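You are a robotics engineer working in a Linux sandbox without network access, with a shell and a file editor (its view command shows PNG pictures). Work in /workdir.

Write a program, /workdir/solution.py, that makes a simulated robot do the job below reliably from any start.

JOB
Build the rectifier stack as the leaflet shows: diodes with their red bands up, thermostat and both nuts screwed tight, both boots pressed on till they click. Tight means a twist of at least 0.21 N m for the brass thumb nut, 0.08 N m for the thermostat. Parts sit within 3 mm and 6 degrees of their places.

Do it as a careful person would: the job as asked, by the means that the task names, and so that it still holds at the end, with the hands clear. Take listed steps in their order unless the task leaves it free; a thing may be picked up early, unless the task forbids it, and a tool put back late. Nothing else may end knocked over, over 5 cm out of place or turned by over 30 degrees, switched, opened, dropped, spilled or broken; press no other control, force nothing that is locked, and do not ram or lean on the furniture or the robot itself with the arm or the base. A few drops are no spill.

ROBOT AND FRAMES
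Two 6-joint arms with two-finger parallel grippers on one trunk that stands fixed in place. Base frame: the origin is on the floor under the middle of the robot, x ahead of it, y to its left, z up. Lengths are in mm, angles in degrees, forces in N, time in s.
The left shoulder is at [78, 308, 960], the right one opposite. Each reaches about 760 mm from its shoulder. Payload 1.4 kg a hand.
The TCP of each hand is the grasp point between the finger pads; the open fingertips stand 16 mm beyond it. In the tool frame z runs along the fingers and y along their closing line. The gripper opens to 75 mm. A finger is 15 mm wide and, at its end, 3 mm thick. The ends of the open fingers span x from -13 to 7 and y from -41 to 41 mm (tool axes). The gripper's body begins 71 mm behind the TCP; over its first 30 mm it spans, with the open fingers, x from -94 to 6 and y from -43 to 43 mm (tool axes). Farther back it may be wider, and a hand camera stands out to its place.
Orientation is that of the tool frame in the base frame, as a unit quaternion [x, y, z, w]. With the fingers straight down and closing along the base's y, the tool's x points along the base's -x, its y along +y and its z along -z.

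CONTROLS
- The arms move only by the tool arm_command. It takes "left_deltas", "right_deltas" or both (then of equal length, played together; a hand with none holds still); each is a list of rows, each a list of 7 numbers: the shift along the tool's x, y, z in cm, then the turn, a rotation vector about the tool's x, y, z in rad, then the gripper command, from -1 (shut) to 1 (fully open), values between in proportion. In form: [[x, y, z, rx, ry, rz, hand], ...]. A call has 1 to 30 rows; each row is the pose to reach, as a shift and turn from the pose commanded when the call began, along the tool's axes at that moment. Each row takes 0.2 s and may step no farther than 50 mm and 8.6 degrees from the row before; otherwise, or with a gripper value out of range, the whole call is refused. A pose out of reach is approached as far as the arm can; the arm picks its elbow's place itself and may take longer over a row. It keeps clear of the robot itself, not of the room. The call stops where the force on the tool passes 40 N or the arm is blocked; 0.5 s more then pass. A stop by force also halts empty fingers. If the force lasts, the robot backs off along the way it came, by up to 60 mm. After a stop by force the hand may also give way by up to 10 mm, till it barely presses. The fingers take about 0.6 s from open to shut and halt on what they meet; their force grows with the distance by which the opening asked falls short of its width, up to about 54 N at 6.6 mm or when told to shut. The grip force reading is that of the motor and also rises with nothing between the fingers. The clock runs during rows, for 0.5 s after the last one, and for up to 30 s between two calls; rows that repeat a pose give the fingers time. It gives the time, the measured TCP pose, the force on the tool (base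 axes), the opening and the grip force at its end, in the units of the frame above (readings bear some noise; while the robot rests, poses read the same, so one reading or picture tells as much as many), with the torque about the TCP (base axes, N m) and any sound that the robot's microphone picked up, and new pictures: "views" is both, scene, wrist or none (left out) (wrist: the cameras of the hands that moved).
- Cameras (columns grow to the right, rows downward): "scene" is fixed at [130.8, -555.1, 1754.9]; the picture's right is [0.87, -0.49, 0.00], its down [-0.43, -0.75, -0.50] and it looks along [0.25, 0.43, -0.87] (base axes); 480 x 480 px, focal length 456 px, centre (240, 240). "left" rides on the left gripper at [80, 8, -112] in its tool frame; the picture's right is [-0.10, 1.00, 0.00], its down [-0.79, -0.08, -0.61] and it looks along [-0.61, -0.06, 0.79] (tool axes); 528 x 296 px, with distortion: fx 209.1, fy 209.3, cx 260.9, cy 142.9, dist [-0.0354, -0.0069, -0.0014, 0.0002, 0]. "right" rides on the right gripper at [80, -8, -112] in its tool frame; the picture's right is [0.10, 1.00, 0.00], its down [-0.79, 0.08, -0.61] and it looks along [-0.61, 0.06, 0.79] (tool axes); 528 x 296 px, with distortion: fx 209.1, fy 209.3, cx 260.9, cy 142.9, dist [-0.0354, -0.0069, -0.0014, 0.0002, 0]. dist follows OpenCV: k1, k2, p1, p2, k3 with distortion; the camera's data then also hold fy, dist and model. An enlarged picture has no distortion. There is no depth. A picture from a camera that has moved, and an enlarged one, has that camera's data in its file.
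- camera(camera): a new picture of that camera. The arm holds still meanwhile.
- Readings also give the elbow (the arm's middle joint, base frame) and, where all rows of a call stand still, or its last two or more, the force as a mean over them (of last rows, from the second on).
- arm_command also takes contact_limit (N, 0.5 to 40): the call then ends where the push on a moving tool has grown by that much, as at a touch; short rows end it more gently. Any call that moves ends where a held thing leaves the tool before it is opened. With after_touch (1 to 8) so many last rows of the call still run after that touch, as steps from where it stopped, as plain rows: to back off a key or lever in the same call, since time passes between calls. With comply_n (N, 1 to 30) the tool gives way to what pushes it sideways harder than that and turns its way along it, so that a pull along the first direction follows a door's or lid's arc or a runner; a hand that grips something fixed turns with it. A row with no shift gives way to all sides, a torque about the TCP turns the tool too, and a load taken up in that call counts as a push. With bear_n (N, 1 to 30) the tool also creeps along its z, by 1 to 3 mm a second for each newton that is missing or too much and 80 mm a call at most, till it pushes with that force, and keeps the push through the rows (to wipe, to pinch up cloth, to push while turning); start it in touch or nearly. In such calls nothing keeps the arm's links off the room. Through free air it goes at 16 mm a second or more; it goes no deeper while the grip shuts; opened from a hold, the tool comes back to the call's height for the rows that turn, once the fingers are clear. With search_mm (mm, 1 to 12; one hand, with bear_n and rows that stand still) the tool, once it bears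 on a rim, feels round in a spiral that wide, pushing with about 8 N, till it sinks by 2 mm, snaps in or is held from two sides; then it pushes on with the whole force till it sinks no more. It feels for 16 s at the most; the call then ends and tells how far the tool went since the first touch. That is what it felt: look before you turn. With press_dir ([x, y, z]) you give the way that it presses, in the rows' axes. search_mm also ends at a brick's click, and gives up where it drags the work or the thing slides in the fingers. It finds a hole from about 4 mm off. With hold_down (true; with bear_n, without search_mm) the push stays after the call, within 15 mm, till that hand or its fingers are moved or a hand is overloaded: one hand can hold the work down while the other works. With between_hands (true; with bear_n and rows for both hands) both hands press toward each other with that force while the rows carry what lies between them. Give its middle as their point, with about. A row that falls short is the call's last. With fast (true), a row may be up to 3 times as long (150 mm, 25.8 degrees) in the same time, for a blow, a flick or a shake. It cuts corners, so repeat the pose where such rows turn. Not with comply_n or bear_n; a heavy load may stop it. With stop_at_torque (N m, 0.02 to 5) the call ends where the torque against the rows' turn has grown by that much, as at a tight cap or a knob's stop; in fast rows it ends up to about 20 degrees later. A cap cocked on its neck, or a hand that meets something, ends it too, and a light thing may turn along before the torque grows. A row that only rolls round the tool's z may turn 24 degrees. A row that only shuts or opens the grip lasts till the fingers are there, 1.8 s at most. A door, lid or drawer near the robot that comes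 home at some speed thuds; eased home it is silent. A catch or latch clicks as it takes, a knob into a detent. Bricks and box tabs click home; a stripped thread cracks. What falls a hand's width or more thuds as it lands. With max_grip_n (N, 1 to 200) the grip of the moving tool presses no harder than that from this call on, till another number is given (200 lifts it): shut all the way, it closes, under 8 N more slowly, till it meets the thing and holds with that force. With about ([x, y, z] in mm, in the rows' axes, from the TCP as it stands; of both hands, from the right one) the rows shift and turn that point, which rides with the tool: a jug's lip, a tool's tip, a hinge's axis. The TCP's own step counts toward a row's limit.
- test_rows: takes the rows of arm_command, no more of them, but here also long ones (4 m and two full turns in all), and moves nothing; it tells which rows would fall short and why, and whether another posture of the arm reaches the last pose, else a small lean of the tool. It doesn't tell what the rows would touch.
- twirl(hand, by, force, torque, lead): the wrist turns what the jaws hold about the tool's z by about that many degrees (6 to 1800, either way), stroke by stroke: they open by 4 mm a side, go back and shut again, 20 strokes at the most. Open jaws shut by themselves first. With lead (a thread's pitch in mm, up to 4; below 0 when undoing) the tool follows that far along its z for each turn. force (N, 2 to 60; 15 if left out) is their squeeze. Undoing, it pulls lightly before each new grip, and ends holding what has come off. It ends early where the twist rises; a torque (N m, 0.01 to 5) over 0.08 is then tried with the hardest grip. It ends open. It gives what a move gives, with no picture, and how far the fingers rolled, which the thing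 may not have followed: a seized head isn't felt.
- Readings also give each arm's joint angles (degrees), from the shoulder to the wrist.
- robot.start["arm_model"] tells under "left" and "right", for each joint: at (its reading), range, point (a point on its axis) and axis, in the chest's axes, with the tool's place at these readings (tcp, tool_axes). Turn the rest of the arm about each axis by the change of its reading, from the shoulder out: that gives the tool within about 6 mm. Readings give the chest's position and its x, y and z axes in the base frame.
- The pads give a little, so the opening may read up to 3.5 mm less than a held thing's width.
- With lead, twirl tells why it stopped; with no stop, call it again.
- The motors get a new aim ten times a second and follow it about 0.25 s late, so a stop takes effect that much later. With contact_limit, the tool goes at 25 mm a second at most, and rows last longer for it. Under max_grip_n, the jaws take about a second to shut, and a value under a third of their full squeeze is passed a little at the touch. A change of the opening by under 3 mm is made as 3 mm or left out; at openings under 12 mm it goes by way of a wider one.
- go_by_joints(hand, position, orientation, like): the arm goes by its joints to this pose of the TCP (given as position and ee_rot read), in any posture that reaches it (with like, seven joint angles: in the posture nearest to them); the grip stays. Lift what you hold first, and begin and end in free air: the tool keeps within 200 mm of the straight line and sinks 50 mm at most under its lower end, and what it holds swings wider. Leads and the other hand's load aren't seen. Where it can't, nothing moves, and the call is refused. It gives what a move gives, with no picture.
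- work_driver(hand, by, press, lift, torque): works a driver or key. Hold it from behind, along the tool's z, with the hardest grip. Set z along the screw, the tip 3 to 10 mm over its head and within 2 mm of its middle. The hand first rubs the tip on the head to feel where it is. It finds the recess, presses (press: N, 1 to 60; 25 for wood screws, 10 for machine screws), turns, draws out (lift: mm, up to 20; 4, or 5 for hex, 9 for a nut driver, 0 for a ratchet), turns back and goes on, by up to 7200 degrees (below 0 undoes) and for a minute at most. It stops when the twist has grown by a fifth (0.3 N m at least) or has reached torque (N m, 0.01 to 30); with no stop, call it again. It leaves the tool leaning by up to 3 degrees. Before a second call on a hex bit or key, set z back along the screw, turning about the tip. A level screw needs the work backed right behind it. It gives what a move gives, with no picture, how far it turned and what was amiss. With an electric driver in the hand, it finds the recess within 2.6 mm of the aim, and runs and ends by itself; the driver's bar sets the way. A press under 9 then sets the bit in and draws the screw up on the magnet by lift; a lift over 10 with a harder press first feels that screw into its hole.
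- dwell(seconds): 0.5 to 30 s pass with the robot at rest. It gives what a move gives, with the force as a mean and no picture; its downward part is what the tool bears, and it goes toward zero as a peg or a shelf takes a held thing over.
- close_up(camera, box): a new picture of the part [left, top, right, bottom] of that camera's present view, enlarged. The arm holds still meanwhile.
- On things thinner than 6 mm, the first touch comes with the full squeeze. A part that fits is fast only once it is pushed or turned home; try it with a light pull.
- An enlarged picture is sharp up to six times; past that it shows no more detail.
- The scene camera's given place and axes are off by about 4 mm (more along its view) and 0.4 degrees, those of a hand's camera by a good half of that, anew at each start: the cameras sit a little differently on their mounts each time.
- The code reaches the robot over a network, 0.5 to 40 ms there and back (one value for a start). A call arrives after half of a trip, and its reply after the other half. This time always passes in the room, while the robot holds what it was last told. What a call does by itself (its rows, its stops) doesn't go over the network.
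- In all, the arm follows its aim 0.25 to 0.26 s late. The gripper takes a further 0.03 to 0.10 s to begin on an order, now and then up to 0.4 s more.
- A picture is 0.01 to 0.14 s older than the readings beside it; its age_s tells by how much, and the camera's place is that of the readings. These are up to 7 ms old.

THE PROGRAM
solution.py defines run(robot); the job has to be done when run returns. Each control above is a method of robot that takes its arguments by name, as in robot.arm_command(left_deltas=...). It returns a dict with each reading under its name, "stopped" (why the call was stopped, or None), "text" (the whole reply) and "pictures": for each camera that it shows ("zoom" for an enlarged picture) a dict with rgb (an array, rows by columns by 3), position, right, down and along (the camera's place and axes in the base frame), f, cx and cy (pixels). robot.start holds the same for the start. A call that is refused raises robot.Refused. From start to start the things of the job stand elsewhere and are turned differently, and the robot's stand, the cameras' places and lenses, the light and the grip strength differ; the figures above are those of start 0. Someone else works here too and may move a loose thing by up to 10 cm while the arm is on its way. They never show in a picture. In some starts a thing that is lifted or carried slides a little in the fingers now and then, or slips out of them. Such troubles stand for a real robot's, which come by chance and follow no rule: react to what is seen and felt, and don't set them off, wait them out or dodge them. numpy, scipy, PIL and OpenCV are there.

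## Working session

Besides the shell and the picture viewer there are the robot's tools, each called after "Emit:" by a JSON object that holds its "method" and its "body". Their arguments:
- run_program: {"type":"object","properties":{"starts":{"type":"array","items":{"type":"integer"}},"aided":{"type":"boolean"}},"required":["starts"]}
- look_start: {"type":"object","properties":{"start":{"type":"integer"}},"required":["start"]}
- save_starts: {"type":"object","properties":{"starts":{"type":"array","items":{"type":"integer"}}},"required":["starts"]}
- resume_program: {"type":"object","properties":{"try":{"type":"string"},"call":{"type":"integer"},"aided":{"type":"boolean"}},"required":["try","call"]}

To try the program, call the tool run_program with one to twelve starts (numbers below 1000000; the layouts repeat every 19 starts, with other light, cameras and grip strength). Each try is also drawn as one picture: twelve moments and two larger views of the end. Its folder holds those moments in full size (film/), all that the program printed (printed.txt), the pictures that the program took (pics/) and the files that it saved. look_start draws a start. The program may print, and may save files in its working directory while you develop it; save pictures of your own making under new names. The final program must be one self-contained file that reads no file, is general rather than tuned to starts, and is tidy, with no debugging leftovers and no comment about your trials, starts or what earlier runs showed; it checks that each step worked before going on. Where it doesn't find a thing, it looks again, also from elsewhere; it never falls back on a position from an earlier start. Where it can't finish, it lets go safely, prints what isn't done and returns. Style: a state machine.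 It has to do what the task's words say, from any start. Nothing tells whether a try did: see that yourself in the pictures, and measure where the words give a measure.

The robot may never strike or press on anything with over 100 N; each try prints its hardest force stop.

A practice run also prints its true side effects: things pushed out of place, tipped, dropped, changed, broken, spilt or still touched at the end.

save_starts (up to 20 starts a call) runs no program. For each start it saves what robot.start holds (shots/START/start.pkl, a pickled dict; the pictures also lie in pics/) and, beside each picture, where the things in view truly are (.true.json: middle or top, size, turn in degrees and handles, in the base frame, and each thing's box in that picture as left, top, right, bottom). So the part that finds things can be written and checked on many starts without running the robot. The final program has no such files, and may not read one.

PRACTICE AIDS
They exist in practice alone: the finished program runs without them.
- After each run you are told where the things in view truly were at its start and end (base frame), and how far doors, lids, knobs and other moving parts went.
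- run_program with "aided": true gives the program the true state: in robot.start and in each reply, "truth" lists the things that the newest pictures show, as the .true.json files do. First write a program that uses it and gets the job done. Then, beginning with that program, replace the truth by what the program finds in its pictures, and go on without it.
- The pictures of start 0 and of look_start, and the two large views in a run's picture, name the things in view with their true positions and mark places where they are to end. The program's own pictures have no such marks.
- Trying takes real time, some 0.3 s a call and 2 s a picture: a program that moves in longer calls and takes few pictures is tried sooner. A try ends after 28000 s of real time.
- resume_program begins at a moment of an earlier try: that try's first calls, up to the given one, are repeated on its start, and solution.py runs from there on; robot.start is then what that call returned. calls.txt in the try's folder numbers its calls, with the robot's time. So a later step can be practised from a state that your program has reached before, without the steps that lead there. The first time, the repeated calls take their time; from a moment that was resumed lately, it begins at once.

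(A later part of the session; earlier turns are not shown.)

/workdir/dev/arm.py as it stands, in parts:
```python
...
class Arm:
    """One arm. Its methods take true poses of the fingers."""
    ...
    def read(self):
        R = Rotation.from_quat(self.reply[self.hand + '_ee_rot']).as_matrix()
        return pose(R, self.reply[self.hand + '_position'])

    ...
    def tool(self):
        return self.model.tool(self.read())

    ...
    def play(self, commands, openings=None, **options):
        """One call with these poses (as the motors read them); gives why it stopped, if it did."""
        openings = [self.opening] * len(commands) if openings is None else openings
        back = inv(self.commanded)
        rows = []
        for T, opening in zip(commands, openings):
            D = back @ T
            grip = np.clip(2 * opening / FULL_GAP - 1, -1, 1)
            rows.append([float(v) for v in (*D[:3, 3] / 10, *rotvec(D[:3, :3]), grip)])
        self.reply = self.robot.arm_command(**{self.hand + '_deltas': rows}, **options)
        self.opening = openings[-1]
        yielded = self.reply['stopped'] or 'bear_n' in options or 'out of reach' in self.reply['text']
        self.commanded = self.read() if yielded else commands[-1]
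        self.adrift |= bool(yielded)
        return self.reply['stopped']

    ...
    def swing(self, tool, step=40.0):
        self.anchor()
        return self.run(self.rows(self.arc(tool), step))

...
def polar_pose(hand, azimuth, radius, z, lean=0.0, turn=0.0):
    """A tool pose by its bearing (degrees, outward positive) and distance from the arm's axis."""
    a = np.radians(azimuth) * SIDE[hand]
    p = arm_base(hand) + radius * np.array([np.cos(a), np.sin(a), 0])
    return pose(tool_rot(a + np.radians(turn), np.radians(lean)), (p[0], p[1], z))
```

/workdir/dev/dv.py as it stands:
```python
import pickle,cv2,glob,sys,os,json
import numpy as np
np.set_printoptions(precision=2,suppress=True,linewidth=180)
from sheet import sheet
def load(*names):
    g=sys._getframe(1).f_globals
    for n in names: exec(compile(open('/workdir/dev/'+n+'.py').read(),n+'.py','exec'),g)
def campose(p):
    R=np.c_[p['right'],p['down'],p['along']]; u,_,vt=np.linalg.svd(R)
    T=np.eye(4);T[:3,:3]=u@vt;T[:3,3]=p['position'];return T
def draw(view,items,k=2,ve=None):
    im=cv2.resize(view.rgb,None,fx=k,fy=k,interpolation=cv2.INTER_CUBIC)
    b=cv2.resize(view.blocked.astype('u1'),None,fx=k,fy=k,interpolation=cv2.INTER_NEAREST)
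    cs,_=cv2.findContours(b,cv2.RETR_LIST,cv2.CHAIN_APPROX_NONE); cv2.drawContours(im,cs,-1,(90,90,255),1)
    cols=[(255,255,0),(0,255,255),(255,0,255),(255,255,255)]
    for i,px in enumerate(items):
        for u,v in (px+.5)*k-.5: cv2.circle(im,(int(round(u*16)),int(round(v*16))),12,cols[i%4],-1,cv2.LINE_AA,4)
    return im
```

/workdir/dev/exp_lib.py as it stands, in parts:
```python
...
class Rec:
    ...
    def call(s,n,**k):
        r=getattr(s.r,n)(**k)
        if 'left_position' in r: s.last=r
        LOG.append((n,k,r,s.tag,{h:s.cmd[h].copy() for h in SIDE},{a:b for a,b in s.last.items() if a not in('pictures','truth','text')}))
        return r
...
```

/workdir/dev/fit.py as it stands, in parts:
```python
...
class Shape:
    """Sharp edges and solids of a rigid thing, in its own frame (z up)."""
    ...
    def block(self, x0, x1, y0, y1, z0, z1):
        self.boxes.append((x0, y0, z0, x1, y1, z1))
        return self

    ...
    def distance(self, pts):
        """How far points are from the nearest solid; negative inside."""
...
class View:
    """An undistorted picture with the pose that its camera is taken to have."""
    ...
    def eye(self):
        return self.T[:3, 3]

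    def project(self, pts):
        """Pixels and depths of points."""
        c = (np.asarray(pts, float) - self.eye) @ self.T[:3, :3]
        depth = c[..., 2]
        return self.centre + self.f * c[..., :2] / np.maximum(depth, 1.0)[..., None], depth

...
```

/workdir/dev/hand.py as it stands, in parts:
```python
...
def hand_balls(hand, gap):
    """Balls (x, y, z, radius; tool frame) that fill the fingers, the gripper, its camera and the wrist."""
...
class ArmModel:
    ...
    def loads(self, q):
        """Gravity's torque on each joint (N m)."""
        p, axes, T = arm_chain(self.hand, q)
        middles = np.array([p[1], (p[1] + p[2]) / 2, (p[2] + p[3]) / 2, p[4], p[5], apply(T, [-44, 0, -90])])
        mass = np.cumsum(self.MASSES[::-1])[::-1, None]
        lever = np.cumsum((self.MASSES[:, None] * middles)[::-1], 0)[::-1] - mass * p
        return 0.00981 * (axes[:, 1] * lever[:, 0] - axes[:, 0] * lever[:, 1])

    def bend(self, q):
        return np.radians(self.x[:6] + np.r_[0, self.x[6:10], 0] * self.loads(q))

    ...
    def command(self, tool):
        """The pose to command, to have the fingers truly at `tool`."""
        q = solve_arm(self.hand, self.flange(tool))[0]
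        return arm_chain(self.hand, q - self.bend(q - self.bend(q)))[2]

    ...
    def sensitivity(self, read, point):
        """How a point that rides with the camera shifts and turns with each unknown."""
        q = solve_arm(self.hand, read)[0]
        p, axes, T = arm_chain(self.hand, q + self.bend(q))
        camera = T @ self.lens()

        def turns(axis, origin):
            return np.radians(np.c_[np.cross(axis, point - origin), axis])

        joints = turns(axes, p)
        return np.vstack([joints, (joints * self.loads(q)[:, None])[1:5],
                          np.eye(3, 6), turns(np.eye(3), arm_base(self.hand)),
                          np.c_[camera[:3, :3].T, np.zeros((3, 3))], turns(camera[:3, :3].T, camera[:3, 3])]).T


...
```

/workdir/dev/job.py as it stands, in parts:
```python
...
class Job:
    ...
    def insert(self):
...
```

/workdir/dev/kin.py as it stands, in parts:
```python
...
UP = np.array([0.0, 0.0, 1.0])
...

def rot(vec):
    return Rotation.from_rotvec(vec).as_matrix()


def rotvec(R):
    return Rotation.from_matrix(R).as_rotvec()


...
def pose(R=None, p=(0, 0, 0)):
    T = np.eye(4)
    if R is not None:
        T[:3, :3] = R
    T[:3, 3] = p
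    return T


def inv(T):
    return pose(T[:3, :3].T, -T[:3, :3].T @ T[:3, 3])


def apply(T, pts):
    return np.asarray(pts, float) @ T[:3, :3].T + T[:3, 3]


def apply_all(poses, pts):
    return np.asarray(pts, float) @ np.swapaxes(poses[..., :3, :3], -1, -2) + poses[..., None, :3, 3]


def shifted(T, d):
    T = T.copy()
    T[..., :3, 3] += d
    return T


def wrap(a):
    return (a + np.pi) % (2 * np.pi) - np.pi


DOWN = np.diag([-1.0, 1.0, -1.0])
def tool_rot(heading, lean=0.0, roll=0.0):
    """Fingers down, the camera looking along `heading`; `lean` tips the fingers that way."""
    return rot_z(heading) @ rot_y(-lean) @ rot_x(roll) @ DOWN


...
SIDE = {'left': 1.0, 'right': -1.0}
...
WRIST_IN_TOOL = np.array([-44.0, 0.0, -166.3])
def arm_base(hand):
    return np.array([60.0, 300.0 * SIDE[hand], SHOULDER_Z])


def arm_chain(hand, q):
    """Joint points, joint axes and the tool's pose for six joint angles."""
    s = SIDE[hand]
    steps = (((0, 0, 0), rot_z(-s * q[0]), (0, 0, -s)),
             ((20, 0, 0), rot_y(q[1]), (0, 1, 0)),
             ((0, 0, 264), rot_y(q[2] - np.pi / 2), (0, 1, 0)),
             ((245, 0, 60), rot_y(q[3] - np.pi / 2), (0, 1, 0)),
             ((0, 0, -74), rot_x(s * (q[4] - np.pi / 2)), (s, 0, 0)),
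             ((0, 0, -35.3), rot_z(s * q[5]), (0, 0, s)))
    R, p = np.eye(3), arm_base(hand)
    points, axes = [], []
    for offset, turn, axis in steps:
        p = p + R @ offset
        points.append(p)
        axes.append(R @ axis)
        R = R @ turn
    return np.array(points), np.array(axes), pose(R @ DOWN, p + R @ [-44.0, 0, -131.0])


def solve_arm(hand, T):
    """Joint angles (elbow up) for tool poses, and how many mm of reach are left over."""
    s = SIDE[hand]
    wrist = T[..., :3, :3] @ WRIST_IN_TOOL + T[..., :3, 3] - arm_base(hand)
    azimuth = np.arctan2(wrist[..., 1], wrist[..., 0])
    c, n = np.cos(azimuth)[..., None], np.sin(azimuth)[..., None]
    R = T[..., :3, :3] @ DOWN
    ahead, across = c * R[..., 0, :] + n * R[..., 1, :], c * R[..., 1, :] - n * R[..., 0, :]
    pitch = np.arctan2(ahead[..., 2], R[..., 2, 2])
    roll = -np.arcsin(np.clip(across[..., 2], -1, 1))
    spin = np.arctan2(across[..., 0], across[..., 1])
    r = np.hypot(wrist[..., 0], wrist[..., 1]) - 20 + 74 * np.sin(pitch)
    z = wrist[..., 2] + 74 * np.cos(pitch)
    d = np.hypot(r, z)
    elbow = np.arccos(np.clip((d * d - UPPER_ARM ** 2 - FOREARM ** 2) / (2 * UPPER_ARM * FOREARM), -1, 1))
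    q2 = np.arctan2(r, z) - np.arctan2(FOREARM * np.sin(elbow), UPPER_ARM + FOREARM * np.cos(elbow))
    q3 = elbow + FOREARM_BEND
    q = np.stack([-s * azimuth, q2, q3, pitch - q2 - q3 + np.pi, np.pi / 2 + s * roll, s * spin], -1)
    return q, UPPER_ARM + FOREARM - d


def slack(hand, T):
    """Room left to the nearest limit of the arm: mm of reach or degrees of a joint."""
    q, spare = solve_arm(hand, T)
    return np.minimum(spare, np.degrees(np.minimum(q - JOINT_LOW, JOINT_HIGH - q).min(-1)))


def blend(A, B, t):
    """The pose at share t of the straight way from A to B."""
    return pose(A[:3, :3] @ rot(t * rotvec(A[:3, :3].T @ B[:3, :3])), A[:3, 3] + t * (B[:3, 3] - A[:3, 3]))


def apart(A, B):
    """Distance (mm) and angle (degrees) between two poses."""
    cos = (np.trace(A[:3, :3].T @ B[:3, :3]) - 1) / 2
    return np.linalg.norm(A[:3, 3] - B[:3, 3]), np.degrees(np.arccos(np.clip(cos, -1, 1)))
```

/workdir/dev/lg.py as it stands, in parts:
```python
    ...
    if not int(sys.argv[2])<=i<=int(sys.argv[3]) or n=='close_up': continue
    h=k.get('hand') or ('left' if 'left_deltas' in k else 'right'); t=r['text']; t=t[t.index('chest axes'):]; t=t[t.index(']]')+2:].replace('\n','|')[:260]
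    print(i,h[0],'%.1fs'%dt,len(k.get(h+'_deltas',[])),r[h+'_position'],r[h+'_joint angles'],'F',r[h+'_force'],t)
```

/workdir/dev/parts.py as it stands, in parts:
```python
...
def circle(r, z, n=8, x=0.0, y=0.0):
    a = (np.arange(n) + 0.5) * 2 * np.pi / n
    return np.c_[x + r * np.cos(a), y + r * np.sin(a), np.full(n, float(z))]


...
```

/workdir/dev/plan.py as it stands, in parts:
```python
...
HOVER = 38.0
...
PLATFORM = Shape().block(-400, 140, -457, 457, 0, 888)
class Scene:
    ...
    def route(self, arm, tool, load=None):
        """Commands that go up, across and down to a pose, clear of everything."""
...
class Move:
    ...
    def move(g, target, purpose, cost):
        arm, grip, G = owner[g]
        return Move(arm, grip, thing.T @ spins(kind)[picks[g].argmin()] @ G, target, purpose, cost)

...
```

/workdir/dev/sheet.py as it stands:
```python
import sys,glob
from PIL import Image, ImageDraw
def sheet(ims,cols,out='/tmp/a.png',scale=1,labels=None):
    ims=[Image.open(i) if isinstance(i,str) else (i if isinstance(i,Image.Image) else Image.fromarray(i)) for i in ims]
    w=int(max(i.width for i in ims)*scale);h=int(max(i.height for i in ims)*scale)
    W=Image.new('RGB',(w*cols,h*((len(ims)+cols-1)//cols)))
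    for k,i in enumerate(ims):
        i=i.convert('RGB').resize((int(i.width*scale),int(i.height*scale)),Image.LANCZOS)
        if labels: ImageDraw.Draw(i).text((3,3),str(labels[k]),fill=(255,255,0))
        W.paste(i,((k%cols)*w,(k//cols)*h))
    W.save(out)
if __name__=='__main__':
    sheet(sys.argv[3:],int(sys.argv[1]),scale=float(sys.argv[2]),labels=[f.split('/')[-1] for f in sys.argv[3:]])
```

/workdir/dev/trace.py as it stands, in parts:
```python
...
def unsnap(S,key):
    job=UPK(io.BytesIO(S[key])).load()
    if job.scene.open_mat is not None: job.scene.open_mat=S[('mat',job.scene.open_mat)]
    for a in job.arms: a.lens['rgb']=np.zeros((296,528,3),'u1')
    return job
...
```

Emit:
{"method": "run_program", "body": {"starts": [5]}}

```text
start 5: the program ran to its end; ended at 12 s after 452 calls; force stops 0; side effects: none; picture: runs/027_start5/film.png
truly, at the start (base frame, mm): lower heat sink middle [343.0, -157.0, 785.0], turned -172.0 degrees; lower bus bar middle [529.0, 224.0, 752.0], turned -91.0 degrees; upper bus bar middle [425.0, -628.0, 740.0], turned -175.0 degrees; diode locator middle [544.0, -132.0, 745.0], turned -76.0 degrees; disc diode middle [509.0, 391.0, 740.0], turned -173.0 degrees; disc diode middle [447.0, -27.0, 740.0], turned -86.0 degrees; disc diode middle [221.0, 363.0, 740.0], turned -142.0 degrees; upper heat sink middle [637.0, 128.0, 748.0], turned 89.0 degrees; stud sleeve middle [594.0, -349.0, 748.0], turned -25.0 degrees; insulating collar middle [612.0, -530.0, 734.0], turned -45.0 degrees; thrust washer middle [476.0, -583.0, 743.0], turned -64.0 degrees; stud sleeve middle [367.0, -381.0, 748.0], turned 18.0 degrees; insulating collar middle [386.0, -334.0, 734.0], turned 111.0 degrees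; thrust washer middle [523.0, -561.0, 743.0], turned -64.0 degrees; blue terminal boot middle [180.0, 32.0, 739.0], turned -105.0 degrees; red terminal boot middle [253.0, 148.0, 739.0], turned 44.0 degrees
truly, at the end (base frame, mm): lower heat sink middle [343.0, -157.0, 785.0], turned -172.0 degrees; lower bus bar middle [529.0, 224.0, 752.0], turned -91.0 degrees; upper bus bar middle [425.0, -628.0, 740.0], turned -175.0 degrees; diode locator middle [544.0, -132.0, 745.0], turned -76.0 degrees; disc diode middle [509.0, 391.0, 740.0], turned -173.0 degrees; disc diode middle [447.0, -27.0, 740.0], turned -86.0 degrees; disc diode middle [221.0, 363.0, 740.0], turned -142.0 degrees; upper heat sink middle [637.0, 128.0, 748.0], turned 89.0 degrees; stud sleeve middle [594.0, -349.0, 748.0], turned -25.0 degrees; insulating collar middle [612.0, -530.0, 734.0], turned -45.0 degrees; thrust washer middle [476.0, -583.0, 743.0], turned -64.0 degrees; stud sleeve middle [367.0, -381.0, 748.0], turned 18.0 degrees; insulating collar middle [386.0, -334.0, 734.0], turned 111.0 degrees; thrust washer middle [523.0, -561.0, 743.0], turned -64.0 degrees; blue terminal boot middle [180.0, 32.0, 739.0], turned -105.0 degrees; red terminal boot middle [253.0, 148.0, 739.0], turned 44.0 degrees
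```

```bash
cd /workdir/dev; python3 - <<'E'
import pickle,re,collections,glob
O=pickle.load(open(glob.glob('/workdir/runs/027*/out.pkl')[0],'rb'))
c=collections.Counter(re.sub(r'-?[\d.]+','#',o[2]['text'])[:330] for o in O)
for k,v in c.most_common(7): print(v,repr(k))
print(len(c), list(O[0][2]))
E
```

```text
353 'every row is in reach'
20 "left hand would fall short: row #, #, # (row #: the arm would meet the robot's body; short by # mm and # degrees; no clear posture reaches the last pose from here; it does with the tool turned by [#, #, #] degrees about the base axes)"
16 "left hand would fall short: row #, # (row #: the arm would meet the robot's body; short by # mm and # degrees; no clear posture reaches the last pose from here; it does with the tool turned by [#, #, #] degrees about the base axes)"
15 "left hand would fall short: row # (row #: the arm would meet the robot's body; short by # mm and # degrees; no clear posture reaches the last pose from here; it does with the tool turned by [#, #, #] degrees about the base axes)"
11 "right hand would fall short: row #, #, # (row #: the arm would meet the robot's body; short by # mm and # degrees; no clear posture reaches the last pose from here; it does with the tool turned by [#, #, #] degrees about the base axes)"
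10 "left hand would fall short: row #, #, # (row #: the arm would meet the robot's body; short by # mm and # degrees; no clear posture reaches the last pose from here)"
8 "right hand would fall short: row #, #, # (row #: the arm would meet the robot's body; short by # mm and # degrees; no clear posture reaches the last pose from here)"
16 ['stopped', 'text', 'left hand would fall short']
```

```bash
cd /workdir/dev; cat > t_body.py <<'E'
from dv import *
import re
load('kin','fit','parts','hand','arm','find','plan')
O=pickle.load(open(glob.glob('/workdir/runs/027*/out.pkl')[0],'rb'))
T=np.array([o[1] for o in O]); H=[o[0] for o in O]
bad=np.array([bool(re.search(r'row [\d, ]*5 \(',o[2]['text'])) for o in O]); print(bad.sum(), set(re.findall(r'row \d+: ([^;]*);',' '.join(o[2]['text'] for o in O))))
P=np.array([apply(t,hand_balls(h,50)[:,:3]) for t,h in zip(T,H)]); B=hand_balls('left',50)
P[...,1]*=np.array([SIDE[h] for h in H])[:,None]
D=PLATFORM.distance(P)-B[:,3]
d=D.min(1); k=D.argmin(1)
for lo,hi in ((0,5),(5,10),(10,15),(15,20),(20,25),(25,30),(30,40),(40,50),(50,70),(70,200)):
    m=(d>=lo)&(d<hi); print(lo,hi,m.sum(),bad[m].sum(),end=' | ')
print()
for i in np.argsort(-d*bad)[:22]:
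    q=solve_arm(H[i],T[i])[0]; print(H[i][0],T[i][:3,3].round(),'d%.0f'%d[i],B[k[i]].round(),'wrist',apply(T[i],WRIST_IN_TOOL).round(),'cam',P[i,-1].round(),np.degrees(q).round().astype(int))
E
python3 t_body.py
```

```text
95 {'joint 4 at its end (1 is at the shoulder)', 'the arm would meet the other arm', "the arm would meet the robot's body"}
0 5 29 18 | 5 10 26 17 | 10 15 21 14 | 15 20 21 12 | 20 25 21 10 | 25 30 31 13 | 30 40 56 11 | 40 50 44 0 | 50 70 91 0 | 70 200 110 0 | 
l [227. 300. 787.] d36 [ -3.  42. -64.  10.] wrist [234. 383. 937.] cam [214. 249. 920.] [-25   9 151  27  78  59]
l [234.  99. 779.] d35 [-85. -42. -64.  10.] wrist [227. -13. 909.] cam [243. 122. 920.] [ 62  43 104  55 103 -29]
l [214. 356. 743.] d35 [ -3. -42. -64.  10.] wrist [252. 280. 893.] cam [199. 405. 876.] [  6  22 152  13 102 -57]
l [260.  16. 800.] d34 [-85. -42. -64.  10.] wrist [231. -53. 954.] cam [290.  67. 929.] [ 64  40  96  51  98 -48]
l [234. 139. 781.] d34 [ -3. -42. -64.  10.] wrist [217. 193. 944.] cam [202. 269. 831.] [ 34   1 161 -10  70 -33]
l [223. 461. 780.] d33 [ -3. -42. -64.  10.] wrist [232. 388. 935.] cam [224. 522. 909.] [ -27    7  154   15  100 -111]
l [242. -48. 784.] d33 [-85. -42. -64.  10.] wrist [ 225. -149.  922.] cam [256. -16. 923.] [ 70  66  54  79 101 -28]
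l [225. 468. 756.] d33 [ -3.  42. -64.  10.] wrist [225. 428. 924.] cam [217. 340. 819.] [-38  11 156  -5 112  49]
l [230.  62. 793.] d33 [ -3. -42. -64.  10.] wrist [223.  81. 964.] cam [196. 178. 871.] [ 53  12 139   8  84 -15]
l [243. 368. 750.] d31 [-85.  42. -64.  10.] wrist [224. 455. 897.] cam [244. 320. 885.] [-43  25 144  20  76  58]
l [226. 391. 770.] d30 [ -3.  42. -64.  10.] wrist [219. 327. 930.] cam [202. 257. 813.] [-10   1 164   3 125  70]
l [229. 212. 777.] d29 [-85. -42. -64.  10.] wrist [260. 271. 935.] cam [299. 329. 818.] [   8   13  147   34   55 -114]
l [212. 339. 761.] d29 [ -3.  42. -64.  10.] wrist [240. 430. 905.] cam [192. 302. 898.] [-36  24 143  28  79  35]
l [240. 187. 800.] d29 [-85. -42. -64.  10.] wrist [225. 119. 957.] cam [262. 247. 927.] [ 48  13 138  34  97 -55]
r [ 207. -463.  785.] d29 [ -3.  42. -64.  10.] wrist [ 247. -370.  924.] cam [201. 499. 923.] [-20  13 152  17 111 -87]
l [217. 440. 759.] d28 [ -3. -42. -64.  10.] wrist [230. 388. 923.] cam [207. 516. 880.] [ -27   11  154   14   93 -104]
l [221. 102. 744.] d27 [ -3. -42. -64.  10.] wrist [217. 162. 905.] cam [220. 237. 791.] [ 41  18 159 -23  66 -39]
r [ 204. -134.  763.] d27 [ -3.  42. -64.  10.] wrist [246. -49. 907.] cam [193. 175. 899.] [ 53  36 119  43  93 -10]
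r [ 217. -317.  752.] d26 [ -3. -42. -64.  10.] wrist [ 224. -387.  909.] cam [202. 255. 880.] [-28  16 154  15  82  56]
r [ 206. -114.  771.] d26 [ -3.  42. -64.  10.] wrist [243. -32. 917.] cam [194. 159. 905.] [ 56  36 115  45  93 -10]
l [198. 171. 791.] d26 [ -3.  42. -64.  10.] wrist [253. 266. 924.] cam [177. 152. 931.] [ 10  14 150  25  67  68]
l [217. 211. 773.] d26 [ -3. -42. -64.  10.] wrist [220.  93. 899.] cam [225. 229. 914.] [ 52  32 130  41 106 -33]
```

```bash
cd /workdir/dev; cat >> t_body.py <<'E'
from scipy.optimize import differential_evolution
ok=np.array(['joint 4' not in o[2]['text'] and 'other arm' not in o[2]['text'] for o in O])
def feat(x,Ts):
    # one ball near the gripper's body, one at the wrist, the camera
    c=apply_all(Ts,[(x[0],0,x[1]),(x[3],0,x[4]),(83,0,-116)])
    return (PLATFORM.distance(c)-[x[2],x[5],x[6]]).min(1)
def loss(x):
    f=feat(x,T); return (np.log1p(np.exp(np.where(bad,f,-f)/3))*np.where(bad,3,1))[ok].sum()
r=differential_evolution(loss,[(-80,0),(-120,-20),(30,120),(-80,0),(-220,-120),(30,120),(10,70)],seed=0,tol=1e-3); f=feat(r.x,T)
print('FIT',r.x,r.fun,'bad with f>0:',np.sort(f[bad&ok])[-8:],'good:',np.sort(f[~bad&ok])[:14])
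E
python3 t_body.py | grep -A3 FIT
```

```text
FIT [ -44.91  -31.54   96.96  -19.98 -178.75   55.84   32.23] 166.1169871436776 bad with f>0: [ 1.89  2.6   3.    3.16  3.45  3.62  7.89 11.13] good: [-35.61 -27.74 -17.34 -16.98 -16.12 -14.23 -10.55 -10.49  -9.54  -8.28  -8.11  -7.98  -7.51  -7.4 ]
```

```bash
cd /workdir/dev; cat > e6.py <<'E'

import pickle
def run(robot):
    rng=np.random.default_rng(0); out=[]; h='left'
    a=Arm(robot,'right'); a.swing(polar_pose('right',72,260,1000))
    a=Arm(robot,h); a.swing(polar_pose(h,0,300,950)); back=inv(a.commanded); n=0
    while n<600:
        T=pose(tool_rot(rng.uniform(-2.1,2.1),rng.uniform(-.8,.9),rng.uniform(-.2,.2)),(330,rng.uniform(-150,650),742+rng.uniform(0,1)**2*170))
        if min(slack(h,shifted(T,(-d,0,0))) for d in (0,40,80,120,160))<2: continue
        n+=1; q0,q1=solve_arm(h,a.commanded)[0],solve_arm(h,T)[0]
        way=[arm_chain(h,q)[2] for q in np.linspace(q0,q1,4)[1:]]+[shifted(T,(-200,0,0))]
        rows=[[float(v) for v in (*(back@W)[:3,3]/10,*rotvec((back@W)[:3,:3]),.33)] for W in way]
        try: r=robot.test_rows(**{h+'_deltas':rows})
        except robot.Refused as e: r={'text':'REF '+str(e)}
        out.append((h,T,r['text']))
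    pickle.dump(out,open('out.pkl','wb'))
E
cat kin.py fit.py parts.py hand.py arm.py find.py plan.py e6.py > ../solution.py; python3 - <<'E'
from dv import *
load('kin','fit','parts')
S=pickle.load(open('states.pkl','rb'))
for s in S:
    c=['%s%s'%(n[:6],T[:2,3].astype(int).tolist()) for n,T in S[s]['things'] if T[0,3]<240]
    if c: print(s,*c,end=' | ')
E
```

```text
2 diode[233, 319] | 4 nut[213, -206] sleeve[176, 49] blue b[203, 601] thermo[225, -59] | 5 blue b[175, 19] nut[209, -363] diode[215, 366] | 10 diode[236, 274] | 12 thermo[239, -299] | 
```

Emit:
{"method": "run_program", "body": {"starts": [5]}}

```text
start 5: the program ran to its end; ended at 17 s after 602 calls; force stops 0; side effects: none; picture: runs/028_start5/film.png
truly, at the start (base frame, mm): lower heat sink middle [343.0, -157.0, 785.0], turned -172.0 degrees; lower bus bar middle [529.0, 224.0, 752.0], turned -91.0 degrees; upper bus bar middle [425.0, -628.0, 740.0], turned -175.0 degrees; diode locator middle [544.0, -132.0, 745.0], turned -76.0 degrees; disc diode middle [509.0, 391.0, 740.0], turned -173.0 degrees; disc diode middle [447.0, -27.0, 740.0], turned -86.0 degrees; disc diode middle [221.0, 363.0, 740.0], turned -142.0 degrees; upper heat sink middle [637.0, 128.0, 748.0], turned 89.0 degrees; stud sleeve middle [594.0, -349.0, 748.0], turned -25.0 degrees; insulating collar middle [612.0, -530.0, 734.0], turned -45.0 degrees; thrust washer middle [476.0, -583.0, 743.0], turned -64.0 degrees; stud sleeve middle [367.0, -381.0, 748.0], turned 18.0 degrees; insulating collar middle [386.0, -334.0, 734.0], turned 111.0 degrees; thrust washer middle [523.0, -561.0, 743.0], turned -64.0 degrees; blue terminal boot middle [180.0, 32.0, 739.0], turned -105.0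 degrees; red terminal boot middle [253.0, 148.0, 739.0], turned 44.0 degrees
truly, at the end (base frame, mm): lower heat sink middle [343.0, -157.0, 785.0], turned -172.0 degrees; lower bus bar middle [529.0, 224.0, 752.0], turned -91.0 degrees; upper bus bar middle [425.0, -628.0, 740.0], turned -175.0 degrees; diode locator middle [544.0, -132.0, 745.0], turned -76.0 degrees; disc diode middle [509.0, 391.0, 740.0], turned -173.0 degrees; disc diode middle [447.0, -27.0, 740.0], turned -86.0 degrees; disc diode middle [221.0, 363.0, 740.0], turned -142.0 degrees; upper heat sink middle [637.0, 128.0, 748.0], turned 89.0 degrees; stud sleeve middle [594.0, -349.0, 748.0], turned -25.0 degrees; insulating collar middle [612.0, -530.0, 734.0], turned -45.0 degrees; thrust washer middle [476.0, -583.0, 743.0], turned -64.0 degrees; stud sleeve middle [367.0, -381.0, 748.0], turned 18.0 degrees; insulating collar middle [386.0, -334.0, 734.0], turned 111.0 degrees; thrust washer middle [523.0, -561.0, 743.0], turned -64.0 degrees; blue terminal boot middle [180.0, 32.0, 739.0], turned -105.0 degrees; red terminal boot middle [253.0, 148.0, 739.0], turned 44.0 degrees
```

```bash
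cd /workdir/dev; cat > t_body.py <<'E'
from dv import *
import re
load('kin','fit','parts','hand','arm','find','plan')
O=pickle.load(open(glob.glob('/workdir/runs/028*/out.pkl')[0],'rb')); B=[]; free=[]
for h,T,t in O:
    m=re.search(r"short: row 4 \(row 4: the arm would meet the robot's body; short by ([\d.]+) mm and ([\d.]+) deg",t)
    if m: B.append(shifted(T,(-200+float(m.group(1)),0,0)))
    elif 'every row' in t: free.append(shifted(T,(-200,0,0)))
B=np.array(B); print(len(B),len(free),[t for _,_,t in O if 'body' in t][0][:200])
import matplotlib
E
sed -i '$d' t_body.py; cat >> t_body.py <<'E'
from scipy.optimize import least_squares
def dist(x,T):
    box=Shape().block(-400,140,-x[0],x[0],x[1],x[2])
    seg=[(x[3],0,z) for z in np.linspace(x[4],x[5],8)]
    return np.minimum(box.distance(apply_all(T,seg)).min(1)-x[6], box.distance(apply_all(T,[(x[7],8,x[8])]))[:,0]-x[9])
r=least_squares(lambda x:dist(x,B),[457,700,888,-44,-160,-30,90,83,-116,30],loss='soft_l1',f_scale=2); e=dist(r.x,B)
print(r.x,np.percentile(e,[0,2,10,25,50,75,90,98,100]),np.sort(dist(r.x,np.array(free)))[:6])
im=np.full((420,900,3),255,'u1')
for T in B:
    c=apply(T,[-44,0,-30]); cv2.circle(im,(int(c[1]+200),int(400-(c[0]-140)*2)),2,(int(np.clip((c[2]-740)*1.4,0,255)),0,int(255-np.clip((c[2]-740)*1.4,0,255))),-1)
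cv2.imwrite('/tmp/a.png',im[...,::-1]); pickle.dump((B,free),open('body.pkl','wb'))
E
python3 t_body.py
```

```text
470 127 left hand would fall short: row 4 (row 4: the arm would meet the robot's body; short by 68.0 mm and 0.0 degrees; no clear posture reaches the last pose from here)
[  416.1  -1470.97   849.76   -37.47   -61.67   -47.58    94.1     86.35  -121.61    39.66] [-41.85 -26.22 -10.21  -4.53   0.07   3.64   8.9   19.54  60.45] [-45.41 -25.2  -23.75 -19.23 -19.16 -18.83]
```

View /tmp/a.png

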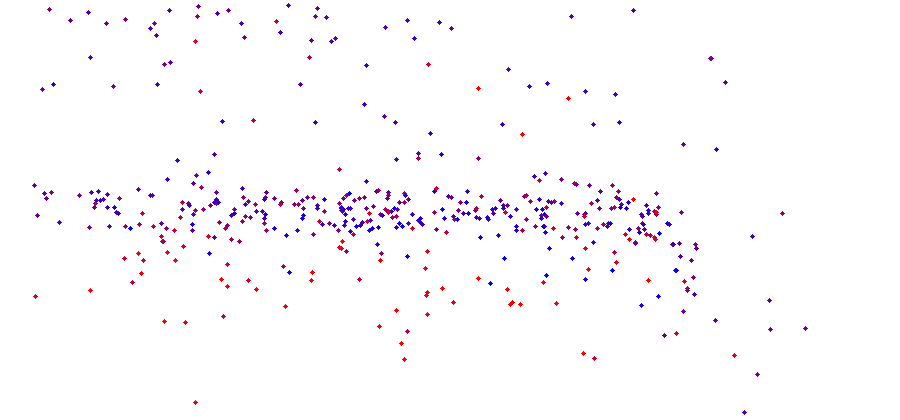

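```bash
cd /workdir/dev; cat > t_body2.py <<'E'
from dv import *
load('kin','fit','parts','hand','arm','find','plan')
from scipy.optimize import least_squares
B,free=pickle.load(open('body.pkl','rb')); free=np.array(free)
def dist(x,T):
    box=Shape().block(-400,140,-x[0],x[0],x[1],x[2])
    body=[(a,s*x[3],z) for a in (x[4],x[5]) for s in(-1,1) for z in (x[6],x[7])]
    d=[box.distance(apply_all(T,body)).min(1)-x[8], box.distance(apply_all(T,[(x[9],8,x[10])]))[:,0]-x[11], box.distance(apply_all(T,[(-44,0,x[12])]))[:,0]-x[13],
       box.distance(apply_all(T,[(0,s*30,16) for s in(-1,1)])).min(1)-x[14]]
    return np.array(d)
best=None
for zb in (600,800,860):
    r=least_squares(lambda x:dist(x,B).min(0),[457,zb,888,50,-90,5,-60,-100,35,83,-116,45,-170,70,30],loss='soft_l1',f_scale=1.5)
    e=dist(r.x,B); print(r.x.round(),int(r.cost),np.percentile(e.min(0),[0,2,10,25,50,75,90,98,100]).round(),np.bincount(e.argmin(0)),np.sort(dist(r.x,free).min(0))[:4])
E
python3 t_body2.py
```

```text
[  419. -1161.   852.    50.    -4.   -67.   -49.   -62.    40.    87.  -123.    39. -1021.  -762.    33.] 2801 [-43. -29.  -9.  -2.  -0.   2.   5.  16.  61.] [243  95   0 132] [-51.14 -22.87 -21.15 -19.83]
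[ 419.  804.  848.   49.   -5.  -68.  -48.  -64.   41.   88. -122.   39. -527. -633.   36.] 1714 [-21. -12.  -4.  -2.  -0.   2.   4.  18.  62.] [268  94   0 108] [-22.59 -20.86 -19.55 -17.12]
[ 420.  805.  848.   50.  -69.   -5.  -48.  -62.   41.   87. -122.   39. -178.   56.   36.] 1615 [-21. -12.  -4.  -2.  -0.   2.   4.  14.  62.] [263  95   3 109] [-22.64 -20.91 -19.59 -17.17]
```

```bash
cd /workdir/dev; cat > ed.py <<'E'
def sub(name,*pairs):
    p='/workdir/dev/'+name+'.py'; s=open(p).read()
    for a,b in zip(pairs[::2],pairs[1::2]):
        assert s.count(a)==1,(name,s.count(a),a[:70])
        s=s.replace(a,b)
    open(p,'w').write(s)
def between(name,a,b,new):
    p='/workdir/dev/'+name+'.py'; s=open(p).read(); assert s.count(a)==1,(name,s.count(a),a); i=s.index(a); j=s.index(b,i+1) if b else len(s)
    open(p,'w').write(s[:i]+new+s[j:])
E
cat > off.py <<'E'
# offline helpers: job=get('026_start5',335,'INSPECT')
from dv import *
os.chdir('/tmp'); sys.path.insert(0,'/workdir/dev')
exec(compile(''.join(open('/workdir/dev/%s.py'%n).read() for n in 'kin fit parts hand arm calviews find plan job trace'.split()),'sol','exec'),globals())
ROBOT=None
def get(run,call,state): return unsnap(pickle.load(open('/workdir/runs/%s/snaps.pkl'%run,'rb')),(call,state))
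E
python3 - <<'E'
exec(open('off.py').read())
j=get('026_start5',335,'INSPECT'); a=j.arm
C=j.scene.route(a,shifted(j.move.tool,HOVER*UP)); print(len(C),[np.round(apart(a.commanded,T),1) for T in C[:3]], np.linalg.det(a.commanded[:3,:3]), np.linalg.det(j.move.tool[:3,:3]),np.linalg.det(C[0][:3,:3]))
print([np.round(apart(a.commanded,T),1) for T in [a.model.command(a.aim)]], np.degrees(solve_arm(a.hand,a.commanded)[0]))
E
```

```text
43 [array([5.8, 0. ]), array([17.4,  0. ]), array([30.,  0.])] 0.999999999999999 0.9999999999999992 1.0000000000000002
[array([0., 0.])] [ -7.13 -12.58 151.49  42.4  118.5   97.72]
```

```bash
cd /workdir/dev; python3 - <<'E'
exec(open('off.py').read())
L=pickle.load(open('/workdir/runs/026_start5/log.pkl','rb')); e=L[335]; print(e[0],e[1],len(e[2].get('left_deltas',[])),e[3]['stopped'],e[3]['left_position'],[k for k in e[3] if 'reach' in k], repr(e[3]['text'][:120]), 'out of reach' in e[3]['text'], sum('out of reach' in x[3]['text'] for x in L))
print([l for l in e[3]['text'].split('\n') if 'reach' in l])
j=get('026_start5',335,'INSPECT'); a=j.arm
C=j.scene.route(a,shifted(j.move.tool,HOVER*UP)); print([C[k][:3,3].round() for k in (10,20,29,30,42)])
E
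```

```text
336 arm_command 30 None [173.2, 349.1, 925.2] ['left hand out of reach, approached as far as the arm can'] 'time: 794.4\nleft_position: [173.2, 349.1, 925.2]\nleft_ee_rot: [-0.266, 0.963, 0.054, -0.008]\nleft_force: [0.7, -0.1, -0.' True 20
["left hand out of reach, approached as far as the arm can: row 21 (row 21: the arm would meet the robot's body; short by 3.0 mm and 6.0 degrees)"]
[array([206., 351., 909.]), array([171., 349., 926.]), array([185., 369., 885.]), array([189., 371., 880.]), array([212., 376., 792.])]
```

```bash
cd /workdir/dev; sed -e 's/block(-400,140,/block(-400,x[15],/' -e 's/\[457,zb,888,50,-90,5,-60,-100,35,83,-116,45,-170,70,30\]/[457,zb,888,50,-69,-5,-48,-62,10,87,-122,10,-178,25,5,170]/' -e 's/(600,800,860)/(765,)/' t_body2.py > t_body3.py; python3 t_body3.py; python3 - <<'E'
from dv import *
load('kin','fit','parts')
import json
from PIL import Image
L=pickle.load(open(glob.glob('/workdir/shots/2/start.pkl')[0],'rb')); p=L['pictures']['scene']; v=View(p,campose(p))
im=cv2.resize(p['rgb'],None,fx=1.6,fy=1.6,interpolation=cv2.INTER_CUBIC); im=(255*(im/255.)**.6).astype('u1')
for (x,y,z),c in (((140,420,848),(255,0,0)),((140,457,888),(255,255,0)),((178,457,888),(0,255,255))):
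    P=v.project(np.array([(-100,-y,z),(x,-y,z),(x,y,z),(-100,y,z)]))[0]*1.6; cv2.polylines(im,[P.astype('i4')],False,c,1)
cv2.imwrite('/tmp/a.png',im[100:,:500,::-1])
E
```

```text
[ 524.  697.  962.   54.  -76.   -4.  -46.  -61.  -82.   84. -127.  -79. -200.  -70.  -82.  257.] 1789 [-20.  -9.  -4.  -2.   0.   2.   5.  15.  56.] [275  89   3 103] [-18.52 -16.79 -15.47 -13.05]
```

View /tmp/a.png

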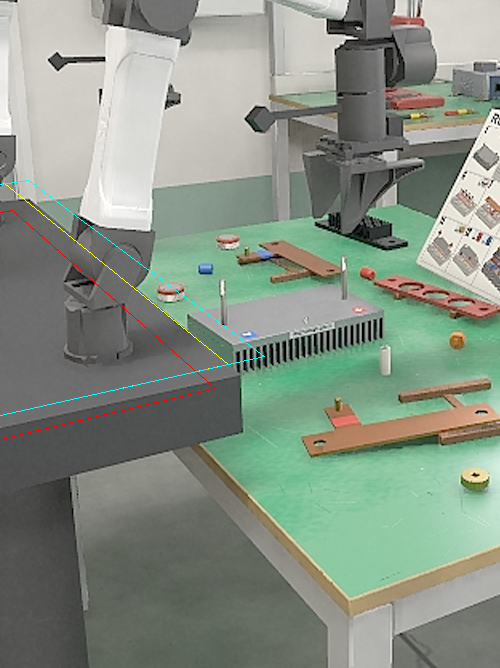

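```bash
cd /workdir/dev; sed -e 's/block(-400,140,-x\[0\],x\[0\],x\[1\],x\[2\])/block(-400,160,-445,445,795,865)/' -e 's/(600,800,860)/(765,)/' t_body2.py > t_body3.py; python3 t_body3.py; python3 - <<'E'
from dv import *
from ed import *
# vectorised kinematics
sub('kin',"""def rot(vec):
    return Rotation.from_rotvec(vec).as_matrix()
""","""def rot(vec):
    \"\"\"The matrices of rotation vectors.\"\"\"
    vec = np.asarray(vec, float)
    turns = np.linalg.norm(vec, axis=-1)[..., None, None] / np.pi
    K = vec[..., [[0, 2, 1], [2, 0, 0], [1, 0, 0]]] * [[0, -1, 1], [1, 0, -1], [-1, 1, 0]]
    return np.eye(3) + np.sinc(turns) * K + np.sinc(turns / 2) ** 2 / 2 * K @ K
""",
"""    T = np.eye(4)
    if R is not None:
        T[:3, :3] = R
    T[:3, 3] = p
    return T
""","""    R = np.eye(3) if R is None else R
    T = np.zeros(R.shape[:-2] + (4, 4))
    T[..., :3, :3], T[..., :3, 3], T[..., 3, 3] = R, p, 1
    return T
""")
between('kin',"    steps = (((0, 0, 0), rot_z","def solve_arm","""    offsets = ((0, 0, 0), (20, 0, 0), (0, 0, 264), (245, 0, 60), (0, 0, -74), (0, 0, -35.3))
    own_axes = np.array([(0, 0, -s), (0, 1, 0), (0, 1, 0), (0, 1, 0), (s, 0, 0), (0, 0, s)])
    turns = rot((q - np.radians([0, 0, 90, 90, 90, 0]))[..., None] * own_axes)
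    R, p = np.eye(3), arm_base(hand)
    points, axes = [], []
    for k in range(6):
        p = p + R @ offsets[k]
        points.append(p)
        axes.append(R @ own_axes[k])
        R = R @ turns[..., k, :, :]
    return points, axes, pose(R @ DOWN, p + R @ [-44.0, 0, -131.0])


""")
between('kin',"def slack(hand, T):","def blend","")
between('kin',"def wrap(a):","DOWN =","")
sub('hand',"""        p, axes, T = arm_chain(self.hand, q)
        middles""","""        p, axes, T = map(np.array, arm_chain(self.hand, q))
        middles""","        p, axes, T = arm_chain(self.hand, q + self.bend(q))","        p, axes, T = map(np.array, arm_chain(self.hand, q + self.bend(q)))")
load('kin'); v=np.array([.3,-.5,1.]); print(np.abs(rot(v)-Rotation.from_rotvec(v).as_matrix()).max())
q=np.array([.2,.3,1.5,.4,1.3,-.5]); print(np.abs(solve_arm('right',arm_chain('right',q)[2])[0]-q).max(), arm_chain('left',np.zeros((0,6)))[2].shape, np.abs(arm_chain('left',np.tile(q,(3,2,1)))[2][1,1]-arm_chain('left',q)[2]).max())
E
```

```text
[  457.   765. -4327.    53.   -73.    -4.   -46.   -64.    17.    85.  -126.    19.  -188.    32.    16.] 1859 [-18. -15.  -4.  -2.   0.   2.   4.  17.  71.] [274  91   3 102] [-18.82 -17.09 -15.77 -14.6 ]
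1.1102230246251565e-16
8.881784197001252e-16 (0, 4, 4) 0.0
```

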